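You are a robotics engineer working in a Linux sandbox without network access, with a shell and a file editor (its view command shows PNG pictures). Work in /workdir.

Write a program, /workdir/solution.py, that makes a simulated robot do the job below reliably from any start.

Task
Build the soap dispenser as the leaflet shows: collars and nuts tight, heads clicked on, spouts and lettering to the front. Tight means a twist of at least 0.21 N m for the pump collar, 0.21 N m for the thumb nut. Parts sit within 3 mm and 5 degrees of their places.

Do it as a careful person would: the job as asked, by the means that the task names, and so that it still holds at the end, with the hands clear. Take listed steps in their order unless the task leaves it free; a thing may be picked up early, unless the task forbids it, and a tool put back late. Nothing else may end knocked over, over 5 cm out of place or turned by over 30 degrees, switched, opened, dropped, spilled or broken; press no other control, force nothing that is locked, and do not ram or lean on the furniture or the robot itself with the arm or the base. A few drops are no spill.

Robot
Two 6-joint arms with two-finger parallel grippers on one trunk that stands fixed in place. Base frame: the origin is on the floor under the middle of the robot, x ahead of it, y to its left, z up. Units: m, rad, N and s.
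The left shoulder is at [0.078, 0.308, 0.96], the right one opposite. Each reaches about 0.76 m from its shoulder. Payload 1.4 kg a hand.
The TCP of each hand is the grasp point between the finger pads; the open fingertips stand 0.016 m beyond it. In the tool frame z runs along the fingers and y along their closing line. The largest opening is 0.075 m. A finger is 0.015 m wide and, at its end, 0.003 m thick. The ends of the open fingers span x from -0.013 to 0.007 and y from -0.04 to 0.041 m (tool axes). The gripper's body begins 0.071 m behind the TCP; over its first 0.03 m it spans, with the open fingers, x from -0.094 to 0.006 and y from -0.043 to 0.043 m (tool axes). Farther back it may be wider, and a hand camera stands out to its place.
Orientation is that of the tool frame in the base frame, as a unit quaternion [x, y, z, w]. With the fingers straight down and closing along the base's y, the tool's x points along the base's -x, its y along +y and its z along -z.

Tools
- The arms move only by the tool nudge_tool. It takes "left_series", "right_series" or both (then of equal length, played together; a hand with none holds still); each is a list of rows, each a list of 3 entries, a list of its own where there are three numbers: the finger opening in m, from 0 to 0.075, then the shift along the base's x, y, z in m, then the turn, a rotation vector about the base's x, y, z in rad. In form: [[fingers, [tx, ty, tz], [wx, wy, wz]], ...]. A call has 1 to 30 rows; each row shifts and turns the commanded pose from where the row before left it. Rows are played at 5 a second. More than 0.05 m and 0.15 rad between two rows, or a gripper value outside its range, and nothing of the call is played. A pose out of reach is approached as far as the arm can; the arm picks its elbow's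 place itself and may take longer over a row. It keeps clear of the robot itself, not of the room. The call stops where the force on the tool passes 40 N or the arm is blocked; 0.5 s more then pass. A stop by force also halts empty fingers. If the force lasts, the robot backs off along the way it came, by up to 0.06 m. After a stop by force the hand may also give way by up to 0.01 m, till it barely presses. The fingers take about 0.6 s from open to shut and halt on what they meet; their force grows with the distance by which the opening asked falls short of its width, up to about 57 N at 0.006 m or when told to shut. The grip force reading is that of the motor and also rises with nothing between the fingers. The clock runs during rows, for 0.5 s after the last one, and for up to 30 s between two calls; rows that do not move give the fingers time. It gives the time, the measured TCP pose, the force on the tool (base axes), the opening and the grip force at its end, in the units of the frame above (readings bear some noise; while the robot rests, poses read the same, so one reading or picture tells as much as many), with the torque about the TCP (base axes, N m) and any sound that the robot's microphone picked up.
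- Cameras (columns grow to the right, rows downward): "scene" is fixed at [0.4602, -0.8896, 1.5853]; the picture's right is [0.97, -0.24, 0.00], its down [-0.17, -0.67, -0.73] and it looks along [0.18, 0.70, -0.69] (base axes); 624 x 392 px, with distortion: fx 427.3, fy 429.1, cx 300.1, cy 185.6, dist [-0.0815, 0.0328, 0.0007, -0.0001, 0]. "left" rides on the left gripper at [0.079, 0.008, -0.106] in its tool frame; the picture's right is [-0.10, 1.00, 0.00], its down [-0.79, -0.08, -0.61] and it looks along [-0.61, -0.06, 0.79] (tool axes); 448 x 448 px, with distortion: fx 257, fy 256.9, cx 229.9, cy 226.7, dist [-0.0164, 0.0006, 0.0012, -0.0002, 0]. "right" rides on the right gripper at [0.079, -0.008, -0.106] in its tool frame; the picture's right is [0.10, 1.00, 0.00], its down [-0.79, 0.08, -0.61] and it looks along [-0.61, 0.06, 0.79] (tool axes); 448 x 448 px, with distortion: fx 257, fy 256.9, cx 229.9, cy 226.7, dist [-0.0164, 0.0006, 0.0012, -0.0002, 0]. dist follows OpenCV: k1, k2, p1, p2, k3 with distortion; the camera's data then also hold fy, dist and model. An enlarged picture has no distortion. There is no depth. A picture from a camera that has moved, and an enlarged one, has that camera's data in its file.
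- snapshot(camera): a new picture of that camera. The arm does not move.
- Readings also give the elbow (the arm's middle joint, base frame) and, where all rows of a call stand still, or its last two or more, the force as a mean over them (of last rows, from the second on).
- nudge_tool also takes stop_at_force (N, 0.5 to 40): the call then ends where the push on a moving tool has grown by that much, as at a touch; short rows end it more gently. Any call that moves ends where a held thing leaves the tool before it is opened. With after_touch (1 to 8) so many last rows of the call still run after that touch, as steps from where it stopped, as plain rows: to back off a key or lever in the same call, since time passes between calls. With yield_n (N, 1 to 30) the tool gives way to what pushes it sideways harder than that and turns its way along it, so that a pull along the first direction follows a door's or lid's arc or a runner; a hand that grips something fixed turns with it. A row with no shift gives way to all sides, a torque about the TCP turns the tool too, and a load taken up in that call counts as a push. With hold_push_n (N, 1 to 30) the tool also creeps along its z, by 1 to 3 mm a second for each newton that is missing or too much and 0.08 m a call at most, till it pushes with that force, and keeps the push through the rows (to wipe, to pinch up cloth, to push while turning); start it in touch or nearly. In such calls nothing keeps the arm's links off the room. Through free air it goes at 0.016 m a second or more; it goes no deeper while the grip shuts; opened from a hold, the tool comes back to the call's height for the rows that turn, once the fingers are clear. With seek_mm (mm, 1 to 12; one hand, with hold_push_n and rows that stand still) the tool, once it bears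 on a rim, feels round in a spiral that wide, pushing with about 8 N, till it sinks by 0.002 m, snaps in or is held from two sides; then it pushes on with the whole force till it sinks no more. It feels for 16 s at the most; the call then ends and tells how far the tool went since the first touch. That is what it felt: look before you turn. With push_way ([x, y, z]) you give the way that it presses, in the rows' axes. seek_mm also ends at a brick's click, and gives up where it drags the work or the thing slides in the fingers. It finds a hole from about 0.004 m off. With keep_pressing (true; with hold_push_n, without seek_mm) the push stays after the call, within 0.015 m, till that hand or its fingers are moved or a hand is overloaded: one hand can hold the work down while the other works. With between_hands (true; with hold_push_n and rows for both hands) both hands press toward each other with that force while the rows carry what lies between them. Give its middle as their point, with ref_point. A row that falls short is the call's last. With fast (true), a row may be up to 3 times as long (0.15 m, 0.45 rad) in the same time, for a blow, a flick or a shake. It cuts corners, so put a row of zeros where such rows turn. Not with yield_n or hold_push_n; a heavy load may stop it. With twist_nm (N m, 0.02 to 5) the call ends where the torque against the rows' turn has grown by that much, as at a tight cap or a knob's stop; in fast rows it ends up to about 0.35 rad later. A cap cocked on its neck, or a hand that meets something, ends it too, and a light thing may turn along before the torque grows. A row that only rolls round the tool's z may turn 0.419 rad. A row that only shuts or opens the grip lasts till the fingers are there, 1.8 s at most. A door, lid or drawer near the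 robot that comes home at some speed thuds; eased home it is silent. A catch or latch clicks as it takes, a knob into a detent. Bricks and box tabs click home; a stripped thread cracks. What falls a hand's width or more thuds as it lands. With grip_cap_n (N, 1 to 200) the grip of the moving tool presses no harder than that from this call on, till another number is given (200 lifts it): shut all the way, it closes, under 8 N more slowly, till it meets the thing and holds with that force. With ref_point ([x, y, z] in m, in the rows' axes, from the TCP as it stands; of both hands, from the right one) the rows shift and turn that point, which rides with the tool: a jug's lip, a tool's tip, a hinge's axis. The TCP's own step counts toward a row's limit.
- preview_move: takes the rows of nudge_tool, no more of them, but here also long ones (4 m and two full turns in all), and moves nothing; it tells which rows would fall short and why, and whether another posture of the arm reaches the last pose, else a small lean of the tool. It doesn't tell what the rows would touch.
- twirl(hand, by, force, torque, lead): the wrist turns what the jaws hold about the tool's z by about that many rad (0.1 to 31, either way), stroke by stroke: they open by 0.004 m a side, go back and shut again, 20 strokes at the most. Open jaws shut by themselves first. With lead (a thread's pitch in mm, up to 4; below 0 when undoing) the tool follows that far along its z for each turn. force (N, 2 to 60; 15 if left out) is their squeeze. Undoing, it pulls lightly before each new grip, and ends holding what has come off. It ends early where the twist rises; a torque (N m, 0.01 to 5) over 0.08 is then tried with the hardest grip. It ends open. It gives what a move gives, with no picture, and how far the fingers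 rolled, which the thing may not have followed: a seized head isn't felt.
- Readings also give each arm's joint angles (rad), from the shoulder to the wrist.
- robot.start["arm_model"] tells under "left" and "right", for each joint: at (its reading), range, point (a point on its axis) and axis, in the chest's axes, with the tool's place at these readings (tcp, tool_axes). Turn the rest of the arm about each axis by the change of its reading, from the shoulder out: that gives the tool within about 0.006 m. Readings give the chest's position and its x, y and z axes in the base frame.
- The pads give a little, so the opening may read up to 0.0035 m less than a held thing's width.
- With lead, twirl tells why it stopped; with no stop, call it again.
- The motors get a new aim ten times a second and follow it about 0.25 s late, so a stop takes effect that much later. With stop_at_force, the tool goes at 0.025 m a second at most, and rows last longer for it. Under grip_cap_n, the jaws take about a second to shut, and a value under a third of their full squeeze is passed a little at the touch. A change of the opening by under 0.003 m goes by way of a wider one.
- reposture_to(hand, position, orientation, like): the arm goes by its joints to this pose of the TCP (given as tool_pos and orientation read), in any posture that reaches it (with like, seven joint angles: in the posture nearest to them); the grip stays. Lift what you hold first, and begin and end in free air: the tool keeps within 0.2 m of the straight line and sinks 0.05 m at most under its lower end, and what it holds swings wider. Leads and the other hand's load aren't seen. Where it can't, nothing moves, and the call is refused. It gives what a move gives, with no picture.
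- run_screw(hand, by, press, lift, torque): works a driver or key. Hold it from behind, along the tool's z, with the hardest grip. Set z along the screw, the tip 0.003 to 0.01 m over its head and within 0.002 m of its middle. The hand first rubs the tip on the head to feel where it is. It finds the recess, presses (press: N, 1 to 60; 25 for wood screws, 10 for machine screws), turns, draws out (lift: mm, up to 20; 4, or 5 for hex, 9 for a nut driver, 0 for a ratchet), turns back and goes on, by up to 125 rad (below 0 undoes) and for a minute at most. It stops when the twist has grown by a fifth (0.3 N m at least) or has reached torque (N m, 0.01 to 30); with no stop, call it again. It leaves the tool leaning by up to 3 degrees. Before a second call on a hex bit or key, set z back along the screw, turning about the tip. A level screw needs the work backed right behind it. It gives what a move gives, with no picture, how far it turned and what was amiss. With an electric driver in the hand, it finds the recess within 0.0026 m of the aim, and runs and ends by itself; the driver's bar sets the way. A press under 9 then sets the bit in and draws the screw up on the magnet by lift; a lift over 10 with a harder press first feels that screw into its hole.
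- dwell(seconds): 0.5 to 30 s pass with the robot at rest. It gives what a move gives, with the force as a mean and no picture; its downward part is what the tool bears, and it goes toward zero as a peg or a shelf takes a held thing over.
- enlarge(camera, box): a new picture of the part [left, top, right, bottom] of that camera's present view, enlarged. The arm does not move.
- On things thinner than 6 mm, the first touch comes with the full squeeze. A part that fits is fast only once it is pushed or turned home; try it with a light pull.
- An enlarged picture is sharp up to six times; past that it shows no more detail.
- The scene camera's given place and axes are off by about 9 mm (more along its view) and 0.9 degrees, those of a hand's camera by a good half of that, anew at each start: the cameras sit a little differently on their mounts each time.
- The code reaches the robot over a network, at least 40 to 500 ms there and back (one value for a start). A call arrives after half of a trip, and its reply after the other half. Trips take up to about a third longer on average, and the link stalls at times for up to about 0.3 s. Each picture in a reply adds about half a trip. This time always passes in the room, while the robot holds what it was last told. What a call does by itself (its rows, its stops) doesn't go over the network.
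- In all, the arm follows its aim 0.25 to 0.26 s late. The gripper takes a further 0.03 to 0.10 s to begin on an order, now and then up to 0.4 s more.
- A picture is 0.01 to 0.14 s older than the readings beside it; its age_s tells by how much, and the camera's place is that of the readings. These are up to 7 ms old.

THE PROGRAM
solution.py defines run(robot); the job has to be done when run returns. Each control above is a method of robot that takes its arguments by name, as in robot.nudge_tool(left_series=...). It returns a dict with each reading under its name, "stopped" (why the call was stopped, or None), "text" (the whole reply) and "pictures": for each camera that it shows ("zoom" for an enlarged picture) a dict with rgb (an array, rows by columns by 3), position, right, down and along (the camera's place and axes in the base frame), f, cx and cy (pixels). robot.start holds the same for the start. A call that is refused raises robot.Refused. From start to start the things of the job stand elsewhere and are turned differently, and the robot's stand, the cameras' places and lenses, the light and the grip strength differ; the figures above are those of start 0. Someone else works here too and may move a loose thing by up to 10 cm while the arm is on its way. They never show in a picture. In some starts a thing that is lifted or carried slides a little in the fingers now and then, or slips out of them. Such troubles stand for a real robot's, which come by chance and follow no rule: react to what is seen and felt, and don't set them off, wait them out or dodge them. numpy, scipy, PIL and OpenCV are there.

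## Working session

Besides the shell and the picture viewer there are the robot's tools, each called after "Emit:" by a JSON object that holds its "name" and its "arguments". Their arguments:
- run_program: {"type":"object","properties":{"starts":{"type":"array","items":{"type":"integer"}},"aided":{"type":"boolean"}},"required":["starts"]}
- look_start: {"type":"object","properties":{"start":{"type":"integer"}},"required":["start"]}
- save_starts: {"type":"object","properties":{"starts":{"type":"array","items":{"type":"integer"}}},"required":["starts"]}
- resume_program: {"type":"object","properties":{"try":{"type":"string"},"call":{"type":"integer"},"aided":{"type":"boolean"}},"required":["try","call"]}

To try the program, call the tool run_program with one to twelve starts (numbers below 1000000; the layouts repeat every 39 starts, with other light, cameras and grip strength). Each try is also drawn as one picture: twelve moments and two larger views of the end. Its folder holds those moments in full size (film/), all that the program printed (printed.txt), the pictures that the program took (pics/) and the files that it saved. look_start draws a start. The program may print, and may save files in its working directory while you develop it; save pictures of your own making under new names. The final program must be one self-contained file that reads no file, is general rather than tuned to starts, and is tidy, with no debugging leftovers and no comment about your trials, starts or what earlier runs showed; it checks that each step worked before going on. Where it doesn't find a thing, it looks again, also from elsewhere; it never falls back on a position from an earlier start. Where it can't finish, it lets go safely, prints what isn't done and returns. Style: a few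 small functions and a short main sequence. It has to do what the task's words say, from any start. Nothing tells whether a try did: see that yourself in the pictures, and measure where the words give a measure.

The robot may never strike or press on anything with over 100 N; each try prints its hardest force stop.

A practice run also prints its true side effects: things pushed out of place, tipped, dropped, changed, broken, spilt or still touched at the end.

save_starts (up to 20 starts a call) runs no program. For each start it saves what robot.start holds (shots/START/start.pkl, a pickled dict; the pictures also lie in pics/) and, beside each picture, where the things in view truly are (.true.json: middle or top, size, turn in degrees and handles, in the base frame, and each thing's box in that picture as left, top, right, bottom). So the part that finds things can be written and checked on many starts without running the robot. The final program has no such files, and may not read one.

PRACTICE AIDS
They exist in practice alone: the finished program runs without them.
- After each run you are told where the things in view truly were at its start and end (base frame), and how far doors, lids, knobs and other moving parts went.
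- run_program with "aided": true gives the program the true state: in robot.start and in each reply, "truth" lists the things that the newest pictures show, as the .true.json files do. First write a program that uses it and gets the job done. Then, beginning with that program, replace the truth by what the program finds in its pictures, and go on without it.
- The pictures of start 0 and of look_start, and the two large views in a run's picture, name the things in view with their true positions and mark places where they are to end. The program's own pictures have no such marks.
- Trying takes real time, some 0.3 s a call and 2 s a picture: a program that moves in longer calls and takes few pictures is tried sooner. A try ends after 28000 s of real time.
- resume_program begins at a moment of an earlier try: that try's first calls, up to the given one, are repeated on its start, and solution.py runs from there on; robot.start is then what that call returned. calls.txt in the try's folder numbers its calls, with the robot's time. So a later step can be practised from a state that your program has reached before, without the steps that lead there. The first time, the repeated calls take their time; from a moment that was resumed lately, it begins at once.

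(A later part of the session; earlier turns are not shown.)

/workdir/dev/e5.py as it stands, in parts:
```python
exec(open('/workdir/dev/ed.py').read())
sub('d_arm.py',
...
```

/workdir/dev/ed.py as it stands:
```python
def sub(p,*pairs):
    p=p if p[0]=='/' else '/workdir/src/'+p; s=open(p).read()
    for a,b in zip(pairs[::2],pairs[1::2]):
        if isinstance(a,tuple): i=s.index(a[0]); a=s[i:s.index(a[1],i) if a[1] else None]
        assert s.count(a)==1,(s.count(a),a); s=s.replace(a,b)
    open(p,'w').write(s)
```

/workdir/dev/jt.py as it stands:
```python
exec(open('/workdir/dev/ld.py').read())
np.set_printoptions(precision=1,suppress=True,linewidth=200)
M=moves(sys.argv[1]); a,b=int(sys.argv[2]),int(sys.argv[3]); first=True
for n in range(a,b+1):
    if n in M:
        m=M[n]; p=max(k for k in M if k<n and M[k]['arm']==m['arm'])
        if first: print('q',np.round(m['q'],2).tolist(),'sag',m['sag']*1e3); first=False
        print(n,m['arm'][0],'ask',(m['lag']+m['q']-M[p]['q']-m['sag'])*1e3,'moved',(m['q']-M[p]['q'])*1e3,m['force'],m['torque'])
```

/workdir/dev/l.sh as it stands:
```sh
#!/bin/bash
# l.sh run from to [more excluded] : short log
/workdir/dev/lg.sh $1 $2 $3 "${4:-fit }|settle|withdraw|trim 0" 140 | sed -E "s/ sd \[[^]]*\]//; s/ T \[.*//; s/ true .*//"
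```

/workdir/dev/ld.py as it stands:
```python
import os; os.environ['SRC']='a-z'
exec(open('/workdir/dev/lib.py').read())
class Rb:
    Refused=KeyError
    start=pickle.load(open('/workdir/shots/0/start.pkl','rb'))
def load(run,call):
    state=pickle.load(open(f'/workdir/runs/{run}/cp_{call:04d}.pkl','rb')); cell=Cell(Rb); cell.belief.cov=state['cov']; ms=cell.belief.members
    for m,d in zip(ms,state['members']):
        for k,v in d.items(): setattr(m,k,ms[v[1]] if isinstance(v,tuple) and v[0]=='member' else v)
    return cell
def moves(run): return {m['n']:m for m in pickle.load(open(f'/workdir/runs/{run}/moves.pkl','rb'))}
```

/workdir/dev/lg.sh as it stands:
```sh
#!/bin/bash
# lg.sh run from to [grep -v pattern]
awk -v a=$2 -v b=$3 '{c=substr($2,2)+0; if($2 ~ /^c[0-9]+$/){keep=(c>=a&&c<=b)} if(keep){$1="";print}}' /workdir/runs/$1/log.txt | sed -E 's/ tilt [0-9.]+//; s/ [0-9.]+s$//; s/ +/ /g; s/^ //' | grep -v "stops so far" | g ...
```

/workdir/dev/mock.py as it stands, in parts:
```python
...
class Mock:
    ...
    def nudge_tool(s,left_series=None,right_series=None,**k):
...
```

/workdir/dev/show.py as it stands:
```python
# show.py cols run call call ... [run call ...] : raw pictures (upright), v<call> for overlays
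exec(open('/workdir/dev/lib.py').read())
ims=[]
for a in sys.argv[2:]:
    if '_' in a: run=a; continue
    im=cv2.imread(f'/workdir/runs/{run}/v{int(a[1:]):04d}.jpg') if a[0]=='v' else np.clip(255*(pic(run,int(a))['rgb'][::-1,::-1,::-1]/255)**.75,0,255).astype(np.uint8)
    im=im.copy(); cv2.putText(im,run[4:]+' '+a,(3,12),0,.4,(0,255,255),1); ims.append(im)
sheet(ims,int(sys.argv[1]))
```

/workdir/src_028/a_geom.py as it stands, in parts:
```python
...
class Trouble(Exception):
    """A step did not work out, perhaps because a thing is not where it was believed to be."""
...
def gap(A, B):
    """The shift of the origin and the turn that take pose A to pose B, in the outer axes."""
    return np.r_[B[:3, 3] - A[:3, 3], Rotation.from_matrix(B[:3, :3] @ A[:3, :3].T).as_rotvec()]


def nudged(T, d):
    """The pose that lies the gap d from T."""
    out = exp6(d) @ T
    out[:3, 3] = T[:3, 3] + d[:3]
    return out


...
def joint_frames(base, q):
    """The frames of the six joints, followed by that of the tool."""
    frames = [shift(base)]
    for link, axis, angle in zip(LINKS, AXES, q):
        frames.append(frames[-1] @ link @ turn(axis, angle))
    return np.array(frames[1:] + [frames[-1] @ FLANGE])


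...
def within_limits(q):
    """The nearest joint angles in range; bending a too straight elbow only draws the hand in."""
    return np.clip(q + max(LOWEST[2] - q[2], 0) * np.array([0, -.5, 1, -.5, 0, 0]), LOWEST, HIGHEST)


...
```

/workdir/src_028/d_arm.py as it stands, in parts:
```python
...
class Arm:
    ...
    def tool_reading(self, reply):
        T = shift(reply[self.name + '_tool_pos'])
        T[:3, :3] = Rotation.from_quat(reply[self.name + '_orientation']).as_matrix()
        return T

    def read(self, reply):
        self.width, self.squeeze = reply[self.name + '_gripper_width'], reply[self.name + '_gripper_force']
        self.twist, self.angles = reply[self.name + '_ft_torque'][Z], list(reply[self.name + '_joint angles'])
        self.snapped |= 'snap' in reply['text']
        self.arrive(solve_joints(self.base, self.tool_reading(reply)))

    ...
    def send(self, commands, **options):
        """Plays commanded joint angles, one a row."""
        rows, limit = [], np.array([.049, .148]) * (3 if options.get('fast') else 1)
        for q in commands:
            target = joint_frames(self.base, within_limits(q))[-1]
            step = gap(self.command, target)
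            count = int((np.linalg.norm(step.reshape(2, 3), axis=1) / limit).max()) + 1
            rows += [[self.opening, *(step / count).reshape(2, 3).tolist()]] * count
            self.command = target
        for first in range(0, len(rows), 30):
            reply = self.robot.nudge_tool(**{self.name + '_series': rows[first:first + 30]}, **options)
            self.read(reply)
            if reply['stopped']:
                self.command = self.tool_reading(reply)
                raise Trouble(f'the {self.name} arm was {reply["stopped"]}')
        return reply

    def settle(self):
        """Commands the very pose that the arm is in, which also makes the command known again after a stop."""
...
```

```bash
cd /workdir; dev/l.sh 028_start56 238 345 | grep -v grip | cut -c1-130 | head -60;  dev/l.sh 028_start56 400 436 | cut -c1-130;  python3 dev/show.py 4 028_start56 v349 v371 v393 v436
```

```text
c238 SEAT purple plate True (-0.2 0.3 -0.6 | -0.2 -0.2 0.0)
c238 CHECKPOINT purple plate
c238 plan green plate left w4 z24 yaw -91 pitch 15 slack 0.84 -> yaw -95 pitch 15 slack 0.69 final
c238 pick left green plate
c244 trim 1 (-0.45 0.26 -1.95 | 0.71 0.28 -0.53) -> (-0.55 0.31 -0.10 | 0.67 0.06 -0.52)
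c247 enter left
c249 post_observer left
c250 SEAT green plate True (-2.2 -1.6 30.1 | -0.6 -0.1 -0.2)
c252 SEAT green plate True (-1.0 -1.7 19.3 | -0.3 -0.1 -0.1)
c258 trim 6 (3.04 -0.92 -4.36 | -0.54 -0.59 0.07) -> (0.37 0.77 0.10 | -0.51 0.13 0.06)
c259 SEAT green plate True (0.4 -0.4 14.6 | 0.1 -0.2 0.0)
c264 trim 5 (0.44 -0.65 0.37 | -0.45 -0.03 -0.02) -> (-0.42 -0.13 0.46 | -0.50 -0.04 -0.02)
c265 SEAT green plate True (0.3 -0.6 14.7 | 0.1 -0.1 0.1)
c273 sink 8.7 4 False 8 moved (1.46 -0.00 -2.73 | 0.29 0.24 0.08) F [-4.5, 6.9, 8.5]
c274 SEAT green plate True (0.5 -1.5 14.0 | 0.5 0.2 0.2)
c276 SEAT green plate True (-1.2 -0.1 18.9 | -0.2 -0.1 -0.0)
c278 trim 2 (2.99 -2.42 -3.95 | -0.53 -0.53 0.04) -> (0.21 -0.23 -1.78 | -0.28 0.16 -0.06)
c279 SEAT green plate True (0.7 0.1 16.5 | -0.4 -0.5 -0.0)
c281 trim 2 (0.51 -1.72 -1.45 | -0.12 0.05 0.02) -> (-0.50 0.27 -1.68 | 0.15 0.10 0.19)
c282 SEAT green plate True (0.6 -1.6 16.8 | -0.6 -0.4 -0.1)
c284 trim 2 (0.88 -0.14 -1.78 | 0.06 -0.13 0.11) -> (0.13 0.70 -1.83 | 0.09 0.03 0.10)
c285 SEAT green plate True (0.8 -1.6 16.8 | -0.7 -0.4 -0.2)
c293 sink 10.8 4 False 8 moved (0.19 0.02 -4.68 | 0.68 0.46 -0.03) F [-4.7, 6.2, 8.3]
c294 SEAT green plate True (0.6 -2.2 13.8 | -0.5 0.0 -0.1)
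c296 SEAT green plate True (-1.2 0.5 19.1 | -0.0 0.4 -0.1)
c299 trim 3 (4.28 -3.23 -4.16 | -0.84 -1.06 0.13) -> (0.12 -0.02 -0.53 | -0.38 -0.07 0.18)
c300 SEAT green plate True (1.7 -0.5 15.3 | -0.1 -0.1 -0.1)
c303 trim 3 (0.61 -0.76 -0.25 | -0.30 -0.20 0.12) -> (-0.28 0.09 -0.15 | -0.05 -0.46 0.11)
c304 SEAT green plate True (0.5 -1.8 15.5 | -0.5 0.2 -0.1)
c305 trim 1 (1.92 0.33 -0.48 | 0.09 -0.61 0.14) -> (-0.33 0.32 0.26 | -0.02 -0.09 0.03)
c306 SEAT green plate True (1.6 -1.3 14.8 | -0.3 -0.0 -0.1)
c314 sink 8.8 4 False 8 moved (0.83 -0.26 -2.49 | 0.50 0.28 0.01) F [-4.4, 4.2, 8.0]
c315 SEAT green plate True (1.9 -2.8 13.6 | -0.9 0.2 -0.1)
c317 SEAT green plate True (-1.8 4.0 18.3 | -0.4 0.4 -0.1)
c323 trim 6 (3.18 -5.07 -3.27 | -0.40 -0.94 0.07) -> (-0.69 -0.98 -1.80 | 0.67 -0.87 0.02)
c324 SEAT green plate True (-0.8 0.4 16.8 | -1.5 0.5 -0.2)
c326 trim 2 (2.20 -0.95 -1.77 | 0.89 -1.04 0.17) -> (0.23 -0.55 -1.77 | 0.65 -0.46 0.13)
c327 SEAT green plate True (0.5 0.6 16.7 | -1.3 0.0 -0.2)
c328 trim 1 (0.81 -1.05 -1.74 | 0.74 -0.58 0.15) -> (-0.45 0.54 -1.66 | 0.85 -0.43 0.11)
c329 SEAT green plate True (1.0 0.0 16.9 | -1.5 -0.1 -0.2)
c335 sink 10.9 4 True 6 moved (0.09 2.55 -14.78 | 1.15 0.81 0.13) F [-4.5, 4.9, 1.7]
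c335 push_home
c340 sink 7.1 2 False 5 moved (0.59 -0.12 -0.69 | 0.08 0.08 -0.01) F [-3.8, 4.4, 6.0]
c341 SEAT green plate True (-0.4 1.8 2.8 | -0.5 0.9 -0.1)
c400 SEAT green plate True (0.4 -0.0 13.3 | 1.0 -0.7 -0.3)
c402 trim 2 (0.20 -0.61 1.75 | -1.17 0.56 0.32) -> (-0.44 -0.13 2.25 | -1.09 0.43 0.30)
c403 SEAT green plate True (-0.5 -0.8 12.8 | 1.3 -0.5 -0.4)
c409 trim 6 (1.04 0.27 2.20 | -1.46 0.43 0.43) -> (0.26 -0.07 -1.18 | -1.73 -0.16 0.12)
c410 SEAT green plate True (0.3 -1.8 17.5 | 1.1 -0.3 -0.2)
c411 trim 1 (1.45 -0.03 -2.46 | -1.62 -0.11 0.17) -> (0.28 0.79 -2.97 | -1.61 0.02 0.15)
c412 SEAT green plate True (0.6 -1.8 17.6 | 1.3 -0.4 -0.1)
c413 trim 1 (1.17 -0.02 -2.60 | -1.86 -0.01 0.14) -> (0.26 0.85 -1.47 | -1.69 0.04 0.19)
c414 SEAT green plate True (0.5 -1.9 16.7 | 1.4 -0.5 -0.2)
c415 trim 1 (1.11 0.29 -1.71 | -1.85 0.12 0.17) -> (-0.10 0.02 0.62 | -1.75 0.40 0.06)
c423 sink 8.4 4 True 8 moved (0.35 2.73 -15.33 | 1.13 0.56 0.02) F [-2.7, 2.7, 3.7]
c423 push_home
c430 sink 4.1 2 False 7 moved (0.02 -2.13 -2.00 | 0.07 0.18 -0.23) F [-5.5, 4.7, 8.0]
c431 SEAT green plate True (0.1 -0.6 -1.0 | 2.3 0.1 -0.2)
c431 let_go left
c433 grip 17.0 -> 17.3 0N
c436 SEAT green plate True (-0.1 -0.1 0.8 | 0.0 0.2 0.6)
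c436 CHECKPOINT green plate
c436 plan orange refill left w42 z88 yaw -10 pitch 47 slack 0.95 -> yaw -95 pitch 48 slack 0.66 final
c436 pick left orange refill
```

View /workdir/dev/v.png

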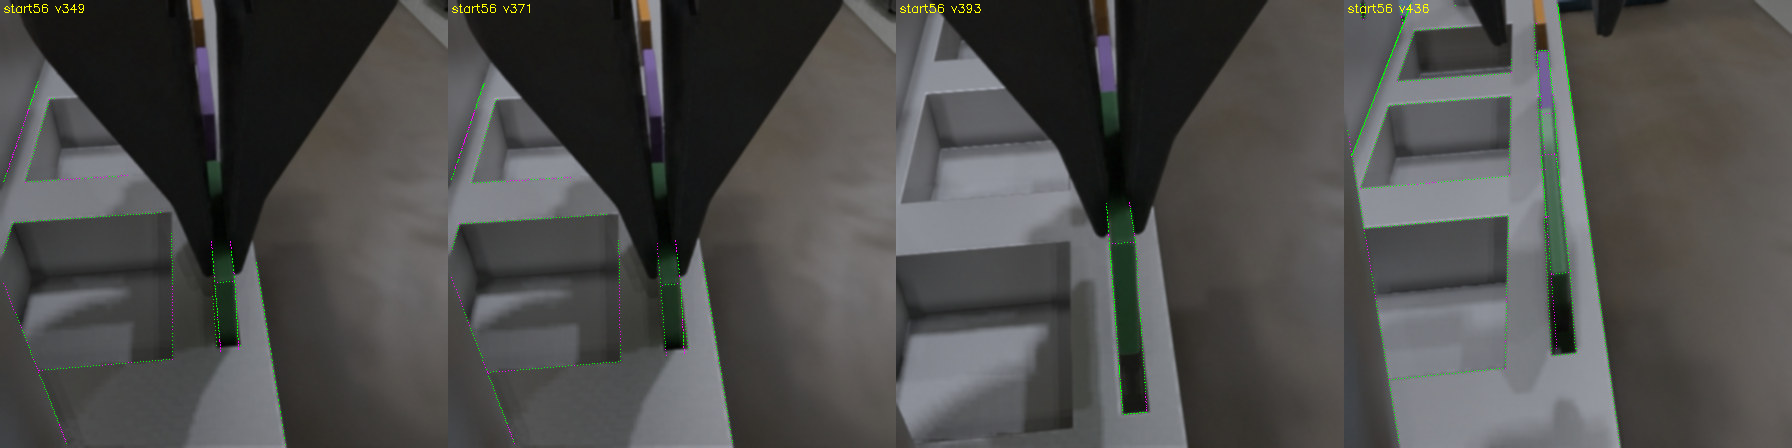

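```bash
cd /workdir; grep -E "fit . green plate" runs/028_start56/log.txt | awk 'NR>38' | sed -E 's/moved.*truth/truth/' | cut -c1-130 | awk 'NR%3==0' | head -30; grep -E "SEAT green plate" runs/028_start56/log.txt | tail -2 | cut -c1-170; cat runs/028_start56/printed.txt | cut -c1-200 | tail -3; ls runs/028_start56/film | head -20
```

```text
 848.2 c510  fit r green plate BAD sc 0.13 tint 1.00 n 102 sur 9.9 truth [-4.9  7.4 -5.9] tilt 24 0.1s
 860.9 c519  fit l green plate BAD sc 0.08 tint 1.00 n 66 sur 3.3 truth [-5.7  7.1 -5.8] tilt 24 0.2s
 870.3 c526  fit l green plate BAD sc 0.09 tint 1.00 n 59 sur 2.8 truth [-5.6  6.9 -5.7] tilt 24 0.1s
 896.3 c544  fit l green plate OK sc 0.21 tint 1.00 n 50 sur 20.0 truth [-5.5  7.6 -4.9] tilt 24 0.1s
 985.9 c592  fit r green plate BAD sc 0.06 tint 0.60 n 139 sur 3.2 truth [-6.5  7.7 -4.3] tilt 24 0.1s
 995.2 c599  fit l green plate BAD sc 0.03 tint 1.00 n 189 sur 2.2 truth [-7.4  8.5 -4.1] tilt 24 0.3s
1021.9 c619  fit l green plate BAD sc 0.12 tint 1.00 n 79 sur 1.8 truth [-6.6  8.4 -4.2] tilt 24 0.2s
 725.6 c431   SEAT green plate True (0.1 -0.6 -1.0 | 2.3 0.1 -0.2) sd [0.3 1.3 0.7] true [360. -92. 788.] yaw -94 tilt 22
 733.3 c436   SEAT green plate True (-0.1 -0.1 0.8 | 0.0 0.2 0.6) sd [0.3 0.5 0.6] true [360. -91. 787.] yaw -94 tilt 24
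c1510 nut 1: the right hand has no free way
Stopped, as the right hand has no free way. Not done: nut 1, nut 2, head 1, head 2, head 3
t 2432 calls 1517 real 3385
00_0s.png
01_53s.png
02_122s.png
03_227s.png
04_376s.png
05_575s.png
06_844s.png
07_1042s.png
08_1285s.png
09_1664s.png
10_2050s.png
11_2432s.png
```

```bash
cd /workdir; for d in runs/02[2-8]_start*; do n=$(grep -c SLID $d/log.txt); t=$(grep -c "thud" $d/log.txt); l=$(grep -E " lose " $d/log.txt | awk '{print $2,$4,$5}' | awk '!s[$2$3]++' | tr '\n' ';'); e=$(tail -1 $d/log.txt | awk '{print $2}'); echo "$(basename $d) $e slid $n thud $t lost: $l"; done | awk '$4>0||$6>0||NF>7' | cut -c1-170; dev/l.sh 028_start52 1398 1420 xxx | cut -c1-150
```

```text
025_start40 c548 slid 2 thud 0 lost: 
025_start42 c1928 slid 0 thud 0 lost: c1592 nut 2;
025_start43 c1767 slid 1 thud 0 lost: 
025_start52 c898 slid 9 thud 0 lost: 
025_start55 c1554 slid 1 thud 0 lost: c1012 nut 1;
025_start56 c180 slid 1 thud 0 lost: 
026_start44  slid  thud  lost: 
027_start44  slid  thud  lost: 
028_start39 c1723 slid 1 thud 0 lost: c377 orange refill;
028_start40 c328 slid 0 thud 0 lost: c77 orange refill;
028_start41 c693 slid 1 thud 0 lost: c607 collar 1;
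028_start44 c1067 slid 1 thud 0 lost: c982 nut 1;
028_start45 c1692 slid 0 thud 0 lost: c526 insert 1;
028_start48 c1441 slid 1 thud 0 lost: 
028_start50 c1577 slid 2 thud 0 lost: 
028_start52 c1953 slid 1 thud 1 lost: c1419 head 2;
028_start53 c662 slid 0 thud 0 lost: c559 collar 1;
028_start56 c1517 slid 3 thud 0 lost: 
028_start58 c1918 slid 2 thud 0 lost: c1235 bracket ;
c1403 fit l insert 2 BAD sc 0.28 tint 1.00 n 22 sur 1.4 moved (0.00 0.00 0.00 | 0.00 0.00 0.00) truth [-3.7 9.8 1.1]
c1403 fit l collar 2 OK sc 0.43 tint 1.00 n 49 sur 0.2 moved (0.62 0.13 0.03 | -0.00 -0.01 -0.01) truth [-3.2 10.2 1.6]
c1403 fit l head 2 OK sc 0.55 tint 1.00 n 47 sur 12.0 moved (2.13 -0.20 3.20 | -0.24 0.87 -0.07) truth [-3.6 11.2 1.4]
c1404 fit r insert 2 OK sc 0.37 tint 1.00 n 62 sur 3.1 moved (-1.44 -0.76 -0.75 | -0.09 0.19 -0.00) truth [-4.5 11.3 0.9]
c1404 fit r collar 2 OK sc 0.25 tint 1.00 n 97 sur 4.8 moved (-0.69 -0.22 0.08 | -0.03 0.10 0.02) truth [-3.6 11.4 1.5]
c1404 fit r head 2 BAD sc 0.16 tint 1.00 n 143 sur 3.6 moved (0.00 0.00 0.00 | 0.00 0.00 0.00) truth [-3.7 11.3 -1.3]
c1404 SEAT head 2 True (13.6 8.4 -13.7 | -3.0 4.4 -0.3)
c1404 push_home
c1404 sink -8.7 2 True 0 moved (0.00 0.00 0.00 | 0.00 0.00 0.00) F None T None
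c1405 fit l insert 2 OK sc 0.42 tint 0.91 n 13 sur 0.2 moved (0.16 -0.35 0.10 | -0.00 -0.02 -0.00) truth [-4.6 11. 1. ]
c1405 fit l collar 2 OK sc 0.39 tint 1.00 n 48 sur 0.6 moved (-0.20 0.14 -0.01 | 0.00 0.01 0.00) truth [-3.7 11.3 1.5]
c1405 fit l head 2 OK sc 0.24 tint 1.00 n 48 sur 15.0 moved (1.93 0.27 1.82 | -0.59 2.28 -0.03) truth [-3.8 11. 1.5]
c1406 fit r insert 2 OK sc 0.37 tint 1.00 n 63 sur 1.8 moved (0.71 -0.51 0.24 | 0.02 -0.04 0.01) truth [-5. 11. 1.]
c1406 fit r collar 2 OK sc 0.24 tint 1.00 n 110 sur 1.7 moved (-0.38 -0.15 0.02 | -0.04 0.07 0.01) truth [-4.1 11.1 1.5]
c1406 fit r head 2 BAD sc 0.17 tint 1.00 n 141 sur 3.8 moved (0.00 0.00 0.00 | 0.00 0.00 0.00) truth [-2.6 11.6 0.7]
c1406 SEAT head 2 True (16.7 9.5 -13.2 | -3.6 6.8 -0.4)
c1406 let_go right
c1408 > heard: thud
c1408 grip 36.3 -> 36.4 0N
c1411 fit r insert 2 BAD none moved (0.00 0.00 0.00 | 0.00 0.00 0.00) truth [-5.1 11. 1.1]
c1411 fit r collar 2 OK sc 0.35 tint 1.00 n 77 sur 3.7 moved (2.16 -0.52 0.77 | -0.02 -0.31 -0.00) truth [-3.5 11. 1.5]
c1411 fit r head 2 BAD sc 0.03 tint 0.81 n 275 sur 4.9 moved (0.00 0.00 0.00 | 0.00 0.00 0.00) truth [-82.9 32.5 149.7]
c1411 SEAT head 2 False (0.0 0.0 0.0 | 0.0 0.0 0.0)
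c1412 fit r head 2 BAD sc 0.08 tint 0.79 n 403 sur 8.3 moved (0.00 0.00 0.00 | 0.00 0.00 0.00) truth [-82.9 32.5 149.7]
c1413 fit r head 2 BAD sc 0.08 tint 0.81 n 389 sur 1.9 moved (0.00 0.00 0.00 | 0.00 0.00 0.00) truth [-82.9 32.5 149.7]
c1413 TROUBLE in push_home the head 2 is not where it should be
c1413 FAILED head 2 : the head 2 is not where it should be
c1413 recover
c1415 grip 54.4 -> 54.3 0N
c1418 grip 48.4 -> 48.6 0N
c1419 lose head 2
c1419 check_bracketgrep: runs/026_start44/log.txt: No such file or directory
grep: runs/026_start44/log.txt: No such file or directory
grep: runs/026_start44/log.txt: No such file or directory
tail: cannot open 'runs/026_start44/log.txt' for reading: No such file or directory
grep: runs/027_start44/log.txt: No such file or directory
grep: runs/027_start44/log.txt: No such file or directory
grep: runs/027_start44/log.txt: No such file or directory
tail: cannot open 'runs/027_start44/log.txt' for reading: No such file or directory
```

```bash
cd /workdir; dev/l.sh 028_start52 1362 1404 | cut -c1-150; python3 dev/jt.py 028_start52 1384 1402 | cut -c1-170; python3 dev/show.py 4 028_start52 v1383 v1382 v1403 v1404
```

```text
c1365 trim 2 (1.76 -1.48 -5.66 | -0.38 0.62 0.42) -> (-0.75 0.11 -1.43 | 0.28 1.75 0.61)
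c1366 grip 0.0 -> 22.8 50N
c1368 enter right
c1370 post_observer right
c1373 SEAT head 2 True (-4.5 11.3 25.6 | 0.3 0.6 0.8)
c1376 SEAT head 2 True (-1.8 2.8 16.7 | 0.2 0.3 -0.0)
c1382 trim 6 (2.58 -2.17 -4.51 | 0.42 -1.14 0.05) -> (1.25 -1.04 0.66 | 1.33 -1.30 -0.06)
c1383 SEAT head 2 True (0.3 -0.1 11.6 | -1.1 1.1 -0.1)
c1386 trim 3 (-0.02 0.31 0.59 | 1.45 -1.31 0.07) -> (0.11 -0.31 0.09 | 1.34 -1.36 0.32)
c1387 SEAT head 2 True (0.3 0.6 12.3 | -0.9 1.2 -0.4)
c1394 sink 12.3 3 False 7 moved (6.42 6.55 -4.75 | -0.28 0.35 0.08) F [-6.3, -6.1, 4.0]
c1404 SEAT head 2 True (13.6 8.4 -13.7 | -3.0 4.4 -0.3)
c1404 push_home
c1404 sink -8.7 2 True 0 moved (0.00 0.00 0.00 | 0.00 0.00 0.00) F None T None
q [0.63, 0.66, -0.44, -0.58, -0.15, -0.21] sag [  0.   -1.8  16.9 -19.3   4.    0. ]
1384 r ask [-0.3 -0.   0.3 -2.6  0.9 -1.5] moved [ 1.4  0.1 -0.3  0.1  0.6 -5.9] [0.0, 0.5, -0.2] [0.02, 0.01, 0.05]
1385 r ask [-0.5 -0.3  0.1 -2.2 -0.3  1.8] moved [-0.5  0.5 -0.8  0.3 -0.2 -1.5] [-3.2, -2.3, -1.5] [0.0, -0.04, 0.0]
1386 r ask [-0.4 -0.3  0.1 -1.9 -0.   2.6] moved [ 0.6  0.3 -0.9 -1.1 -1.  -0.3] [-4.5, -4.3, -3.0] [0.07, -0.05, 0.01]
1388 r ask [-0.9 36.5 -1.3 -0.6  0.8  0.5] moved [ -0.3  17.1 -15.1   1.5   2.    1.6] [-5.9, -4.4, -1.1] [0.0, 0.0, 0.02]
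1389 r ask [ 0.  36.2 -0.   0.  -0.  -0. ] moved [  0.9  10.  -16.2   1.5  -0.1  -0.1] [-6.0, -5.6, 0.0] [0.03, -0.02, 0.05]
1390 r ask [-0.  40.4  0.   0.  -0.   0. ] moved [  0.4   8.2 -12.8   4.7  -0.1  -0.4] [-7.0, -5.9, 0.9] [0.02, -0.03, 0.03]
1391 r ask [ 0.  44.5  0.  -0.  -0.   0. ] moved [ -0.8   8.2 -13.4   7.3   1.1   0. ] [-7.4, -6.0, 1.0] [0.0, -0.06, 0.02]
1392 r ask [-0.  50.5  3.8  5.1  0.9 -0.1] moved [ 0.8  1.3 -1.5  1.1 -2.1 -0.5] [-5.6, -4.5, 3.7] [-0.02, 0.04, 0.0]
1393 r ask [-0.  56.5  7.6 10.1  1.9 -0.1] moved [ 0.8  4.8 -8.   5.2  0.5 -1. ] [-5.2, -4.8, 4.1] [-0.05, 0.01, 0.03]
1394 r ask [ 0.  62.5 11.3 15.   2.8 -0.2] moved [ 0.5  5.4 -8.4  5.6 -1.2 -0.5] [-6.3, -6.1, 4.0] [0.04, -0.04, 0.07]
1395 r ask [ 0.  60.4 18.8 24.6  4.8 -0.3] moved [  0.6   6.1 -10.6  10.8   0.7   0.8] [-6.6, -5.8, 4.6] [0.0, -0.04, 0.01]
1396 r ask [ 0.  69.4 24.3 31.   6.1 -0.5] moved [-0.3  3.4 -5.   3.7  1.3  1.5] [-7.1, -5.1, 5.6] [0.01, -0.04, 0.04]
1397 r ask [ 0.  78.3 29.9 37.7  7.4 -0.6] moved [ -0.2   9.4 -15.9  12.7   0.6  -0.4] [-3.3, -2.5, 8.4] [-0.02, 0.0, 0.06]
1398 r ask [ 0.  87.4 35.3 43.3  8.8 -0.7] moved [ 0.6  5.1 -6.7  4.3 -1.2 -0.6] [-5.1, -4.8, 9.8] [0.02, 0.03, 0.08]
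1399 r ask [ 0.  96.4 40.8 49.5 10.3 -0.9] moved [  0.3  11.1 -18.9  14.4   0.9   0.6] [-5.1, -4.3, 11.8] [0.05, -0.05, 0.02]
1400 r ask [  0.  105.5  46.1  54.2  11.6  -1.1] moved [ 0.6 25.  -8.5 -0.3 -6.2 -1.2] [-3.9, -4.3, 10.5] [0.0, -0.04, -0.01]
1401 r ask [  0.  114.9  51.   55.   14.5  -1.9] moved [ 0.5  6.7 -9.2  4.4  0.6 -0.8] [-4.0, -4.4, 15.3] [0.02, 0.0, 0.05]
1402 r ask [  0.  124.1  56.3  60.2  15.9  -2.1] moved [ 0.4  2.6 -2.9  0.3  0.2  1.6] [-3.2, -3.7, 16.7] [0.0, 0.02, 0.03][ WARN:0@0.561] global loadsave.cpp:275 findDecoder imread_('/workdir/runs/028_start52/v1382.jpg'): can't open/read file: check file path/integrity
Traceback (most recent call last):
  File "/workdir/dev/show.py", line 7, in <module>
    im=im.copy(); cv2.putText(im,run[4:]+' '+a,(3,12),0,.4,(0,255,255),1); ims.append(im)
       ^^^^^^^
AttributeError: 'NoneType' object has no attribute 'copy'
```

View /workdir/dev/v.png

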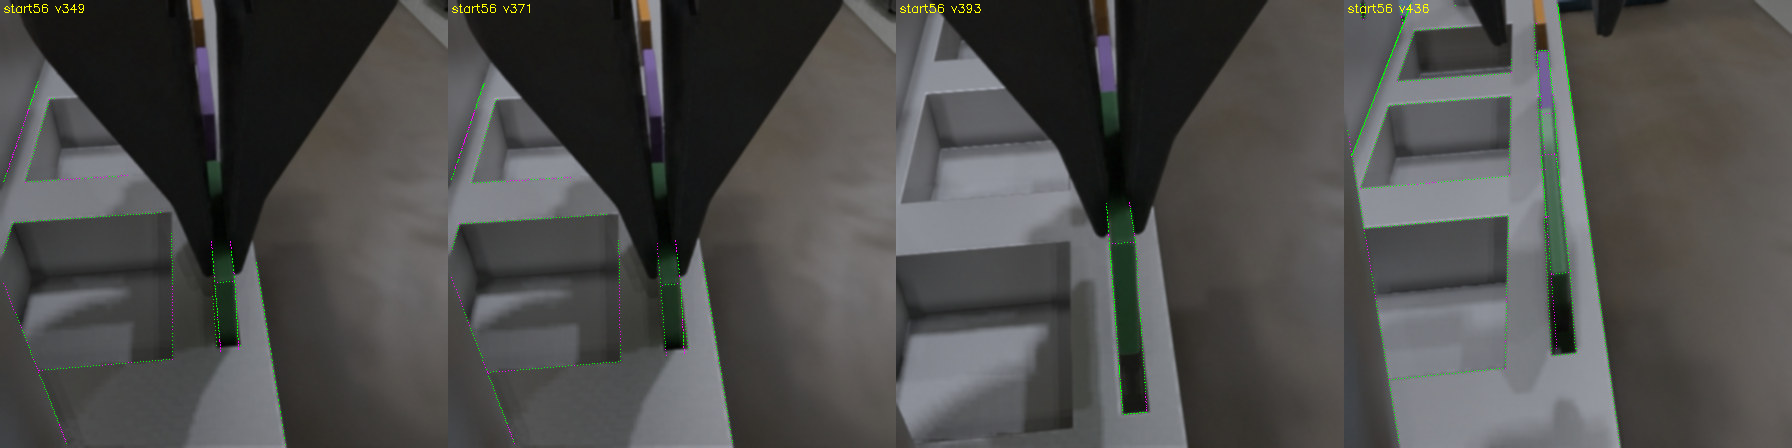

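```bash
cd /workdir; dev/l.sh 028_start39 360 392 "fit l (br|pur|gre)" | cut -c1-150 | head -24; echo; dev/l.sh 028_start45 512 535 "fit l (br|pur|gre)"| cut -c1-150 | head -24
```

```text
c360 sink 20.0 2 False 5 moved (1.16 2.74 -0.80 | 0.36 -0.06 0.37) F [-8.8, 1.5, 5.4]
c360 let_go right
c362 grip 44.4 -> 44.1 0N
c364 fit r orange refill OK sc 0.39 tint 0.93 n 282 sur 8.0 moved (-1.52 -0.04 -4.23 | 0.18 0.73 -5.77) truth [17.9 32.2 -1.4]
c364 plan orange refill right w48 z88 yaw 14 pitch 24 slack 0.46 -> yaw 2 pitch 24 slack 0.90 final
c364 pick right orange refill
c366 fit r orange refill OK sc 0.30 tint 1.00 n 338 sur 24.9 moved (-5.25 -8.72 2.70 | 0.03 0.15 -11.09) truth [14.7 23.8 -0.3]
c368 fit r orange refill OK sc 0.26 tint 0.93 n 312 sur 5.7 moved (-1.29 -0.62 -0.03 | -0.18 -0.04 -2.51) truth [13.5 23.6 -0.3]
c369 grip 0.0 -> 42.1 56N
c369 TROUBLE in pick the orange refill is not where it should be
c369 FAILED orange refill : the orange refill is not where it should be
c369 recover
c371 grip 75.0 -> 74.7 0N
c374 grip 54.1 -> 54.0 0N
c377 lose orange refill
c377 check_bracket
c380 find_again orange refill
c383 discover r orange refill sc 0.56 tint 1.00 n 115 sur 1.4 (597.1 -173.3 748.8 | -0.3 0.3 -88.3) truth [12.8 22.3 0. ]
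c383 plan orange refill right w42 z88 yaw 2 pitch 24 slack 0.50 -> yaw -268 pitch 24 slack 0.56 final
c383 pick right orange refill
c385 fit r orange refill OK sc 0.58 tint 1.00 n 320 sur 1.6 moved (-0.40 0.20 -0.49 | -0.42 -0.06 -0.65) truth [18.5 22.6 -0.1]
c387 fit r orange refill OK sc 0.51 tint 0.96 n 304 sur 2.3 moved (-0.36 -1.48 -0.14 | -0.32 -0.00 -0.39) truth [17.9 23. -0. ]
c388 trim 1 (0.44 -2.05 0.34 | -0.06 -0.39 -0.66) -> (-0.72 -1.62 -0.08 | 0.16 -0.04 -0.67)
c389 grip 0.0 -> 41.0 58N

c512 fit r insert 1 OK sc 0.39 tint 0.90 n 234 sur 3.7 moved (-4.14 -0.50 -1.81 | 0.35 -0.35 0.87) truth [ 4.8 1.3 -0.6]
c514 fit r insert 1 OK sc 0.33 tint 0.98 n 232 sur 1.6 moved (-0.02 0.56 -1.08 | 0.10 0.11 -1.19) truth [ 5.5 1.6 -0.7]
c517 trim 3 (-2.19 0.25 -2.88 | -0.19 0.21 -1.61) -> (-0.38 0.00 2.82 | -0.65 -0.45 -1.00)
c518 grip 0.0 -> 0.2 37N
c518 TROUBLE in pick the insert 1 is not where it should be
c518 FAILED insert 1 : the insert 1 is not where it should be
c518 recover
c520 grip 73.0 -> 73.0 0N
c523 grip 12.2 -> 11.7 0N
c526 lose insert 1
c526 check_bracket
c529 find_again insert 1
c532 discover r insert 1 sc 0.28 tint 0.93 n 64 sur 1.5 (653.1 -322.8 761.6 | -0.6 2.0 0.1) truth [-0.8 2.2 -0.7]
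c532 plan insert 1 right w13 z126 yaw 0 pitch 44 slack 0.82 -> yaw 32 pitch 46 slack 1.08 final
c532 pick right insert 1
c534 fit r insert 1 OK sc 0.36 tint 0.98 n 226 sur 5.2 moved (2.01 0.31 -0.89 | 0.40 -1.63 0.49) truth [ 2. 1.4 -0.8]
```

```bash
cd /workdir; cat dev/ed.py; cat > dev/e8.py <<'E'
exec(open('/workdir/dev/ed.py').read())
sub('d_arm', ('''        """Plays commanded joint angles, one a row."""''', '''        return reply

    def settle'''), '''        """Plays commanded joint angles, one a row; the robot adds rows up to four decimals, and so does this."""
        rows, limit = [], np.array([.049, .148]) * (3 if options.get('fast') else 1)
        for q in commands:
            target = joint_frames(self.base, within_limits(q))[-1]
            count = int((np.linalg.norm(gap(self.command, target).reshape(2, 3), axis=1) / limit).max()) + 1
            for left in range(count, 0, -1):
                step = (gap(self.command, target) / left).round(4)
                rows.append([self.opening, *step.reshape(2, 3).tolist()])
                self.command = nudged(self.command, step)
        for first in range(0, len(rows), 30):
            reply = self.robot.nudge_tool(**{self.name + '_series': rows[first:first + 30]}, **options)
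            self.read(reply)
            if reply['stopped'] or 'out of reach' in reply['text']:
                self.command = self.tool_reading(reply)
                raise Trouble(f'the {self.name} arm was {reply["stopped"] or "sent out of reach"}')
        return reply

    def settle''')
E
grep -n "def sub" -A14 dev/ed.py | head -5
```

```text
def sub(p,*pairs):
    p=p if p[0]=='/' else '/workdir/src/'+p; s=open(p).read()
    for a,b in zip(pairs[::2],pairs[1::2]):
        if isinstance(a,tuple): i=s.index(a[0]); a=s[i:s.index(a[1],i) if a[1] else None]
        assert s.count(a)==1,(s.count(a),a); s=s.replace(a,b)
    open(p,'w').write(s)
1:def sub(p,*pairs):
2-    p=p if p[0]=='/' else '/workdir/src/'+p; s=open(p).read()
3-    for a,b in zip(pairs[::2],pairs[1::2]):
4-        if isinstance(a,tuple): i=s.index(a[0]); a=s[i:s.index(a[1],i) if a[1] else None]
5-        assert s.count(a)==1,(s.count(a),a); s=s.replace(a,b)
```

```bash
cd /workdir; for s in 39 45 48 50 52 58; do awk '/plan head/{f=1} f' runs/028_start$s/log.txt | grep -E "sink [0-9.]+ 3 |snap|SEAT" | grep -B1 -A2 -E "sink [0-9.]+ 3 " | grep -v "^--" | sed -E 's/ sd .*//; s/ T \[.*//' | cut -c8-120; done | grep -E "sink|snap" | head -50
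```

```text
c1603   sink 11.8 3 False 10 moved (-0.29 0.10 -7.74 | -0.68 0.68 0.16) F [-5.2, -3.9, 4.3]
c1607    > heard: snap
c1651   sink 12.4 3 False 10 moved (-0.47 0.91 -7.77 | -0.68 0.79 0.17) F [-2.8, -2.4, 5.3]
c1654    > heard: snap
c1699   sink 12.8 3 False 11 moved (2.03 2.62 -8.53 | -0.56 1.00 0.23) F [-6.2, -3.7, 5.9]
c1703    > heard: snap
c1572   sink 13.3 3 False 10 moved (0.41 -0.15 -9.84 | -0.98 0.90 -0.11) F [-5.4, -4.8, 4.9]
c1575    > heard: snap
c1622   sink 12.5 3 False 12 moved (0.30 -0.04 -7.67 | -0.67 0.83 -0.17) F [-4.2, -2.1, 5.5]
c1625    > heard: snap
c1668   sink 14.8 3 False 13 moved (-0.47 -0.14 -10.90 | -0.79 1.42 -0.10) F [-1.9, -0.4, 7.3]
c1672    > heard: snap
c1298   sink 13.2 3 False 11 moved (0.05 0.51 -9.19 | -0.81 0.78 0.01) F [-3.9, -3.6, 5.2]
c1301    > heard: snap
c1347   sink 11.9 3 False 10 moved (0.96 0.69 -7.68 | -0.48 0.65 -0.05) F [-4.3, -1.6, 5.9]
c1351    > heard: snap
c1417   sink 13.0 3 False 14 moved (1.30 0.73 -9.31 | -0.75 1.32 0.00) F [-4.6, -1.7, 5.1]
c1421    > heard: snap
c1455   sink 13.5 3 False 12 moved (-0.74 1.22 -10.51 | -0.87 0.95 0.22) F [-5.6, -4.8, 4.6]
c1459    > heard: snap
c1502   sink 12.8 3 False 10 moved (0.15 1.15 -9.85 | -0.80 1.17 0.13) F [-6.4, -4.0, 4.9]
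c1505    > heard: snap
c1553   sink 13.0 3 False 11 moved (0.51 1.09 -9.35 | -0.61 1.21 0.03) F [-5.7, -2.7, 5.6]
c1557    > heard: snap
c1344   sink 14.5 3 False 12 moved (-0.24 1.20 -10.98 | -1.74 1.63 0.04) F [-4.5, -6.0, 4.8]
c1347    > heard: snap
c1394   sink 12.3 3 False 7 moved (6.42 6.55 -4.75 | -0.28 0.35 0.08) F [-6.3, -6.1, 4.0]
c1756   sink 9.9 3 False 9 moved (-0.59 0.83 -5.20 | -0.16 0.24 -0.04) F [1.8, 0.2, 8.0]
c1760    > heard: snap
c1831   sink 11.6 3 False 10 moved (-0.84 0.12 -6.14 | -0.62 0.77 -0.04) F [-3.8, -2.8, 5.9]
c1835    > heard: snap
c1894   sink 13.3 3 False 18 moved (-0.81 -0.33 -10.20 | -1.19 1.35 0.22) F [-4.2, -2.6, 6.0]
c1898    > heard: snap
```

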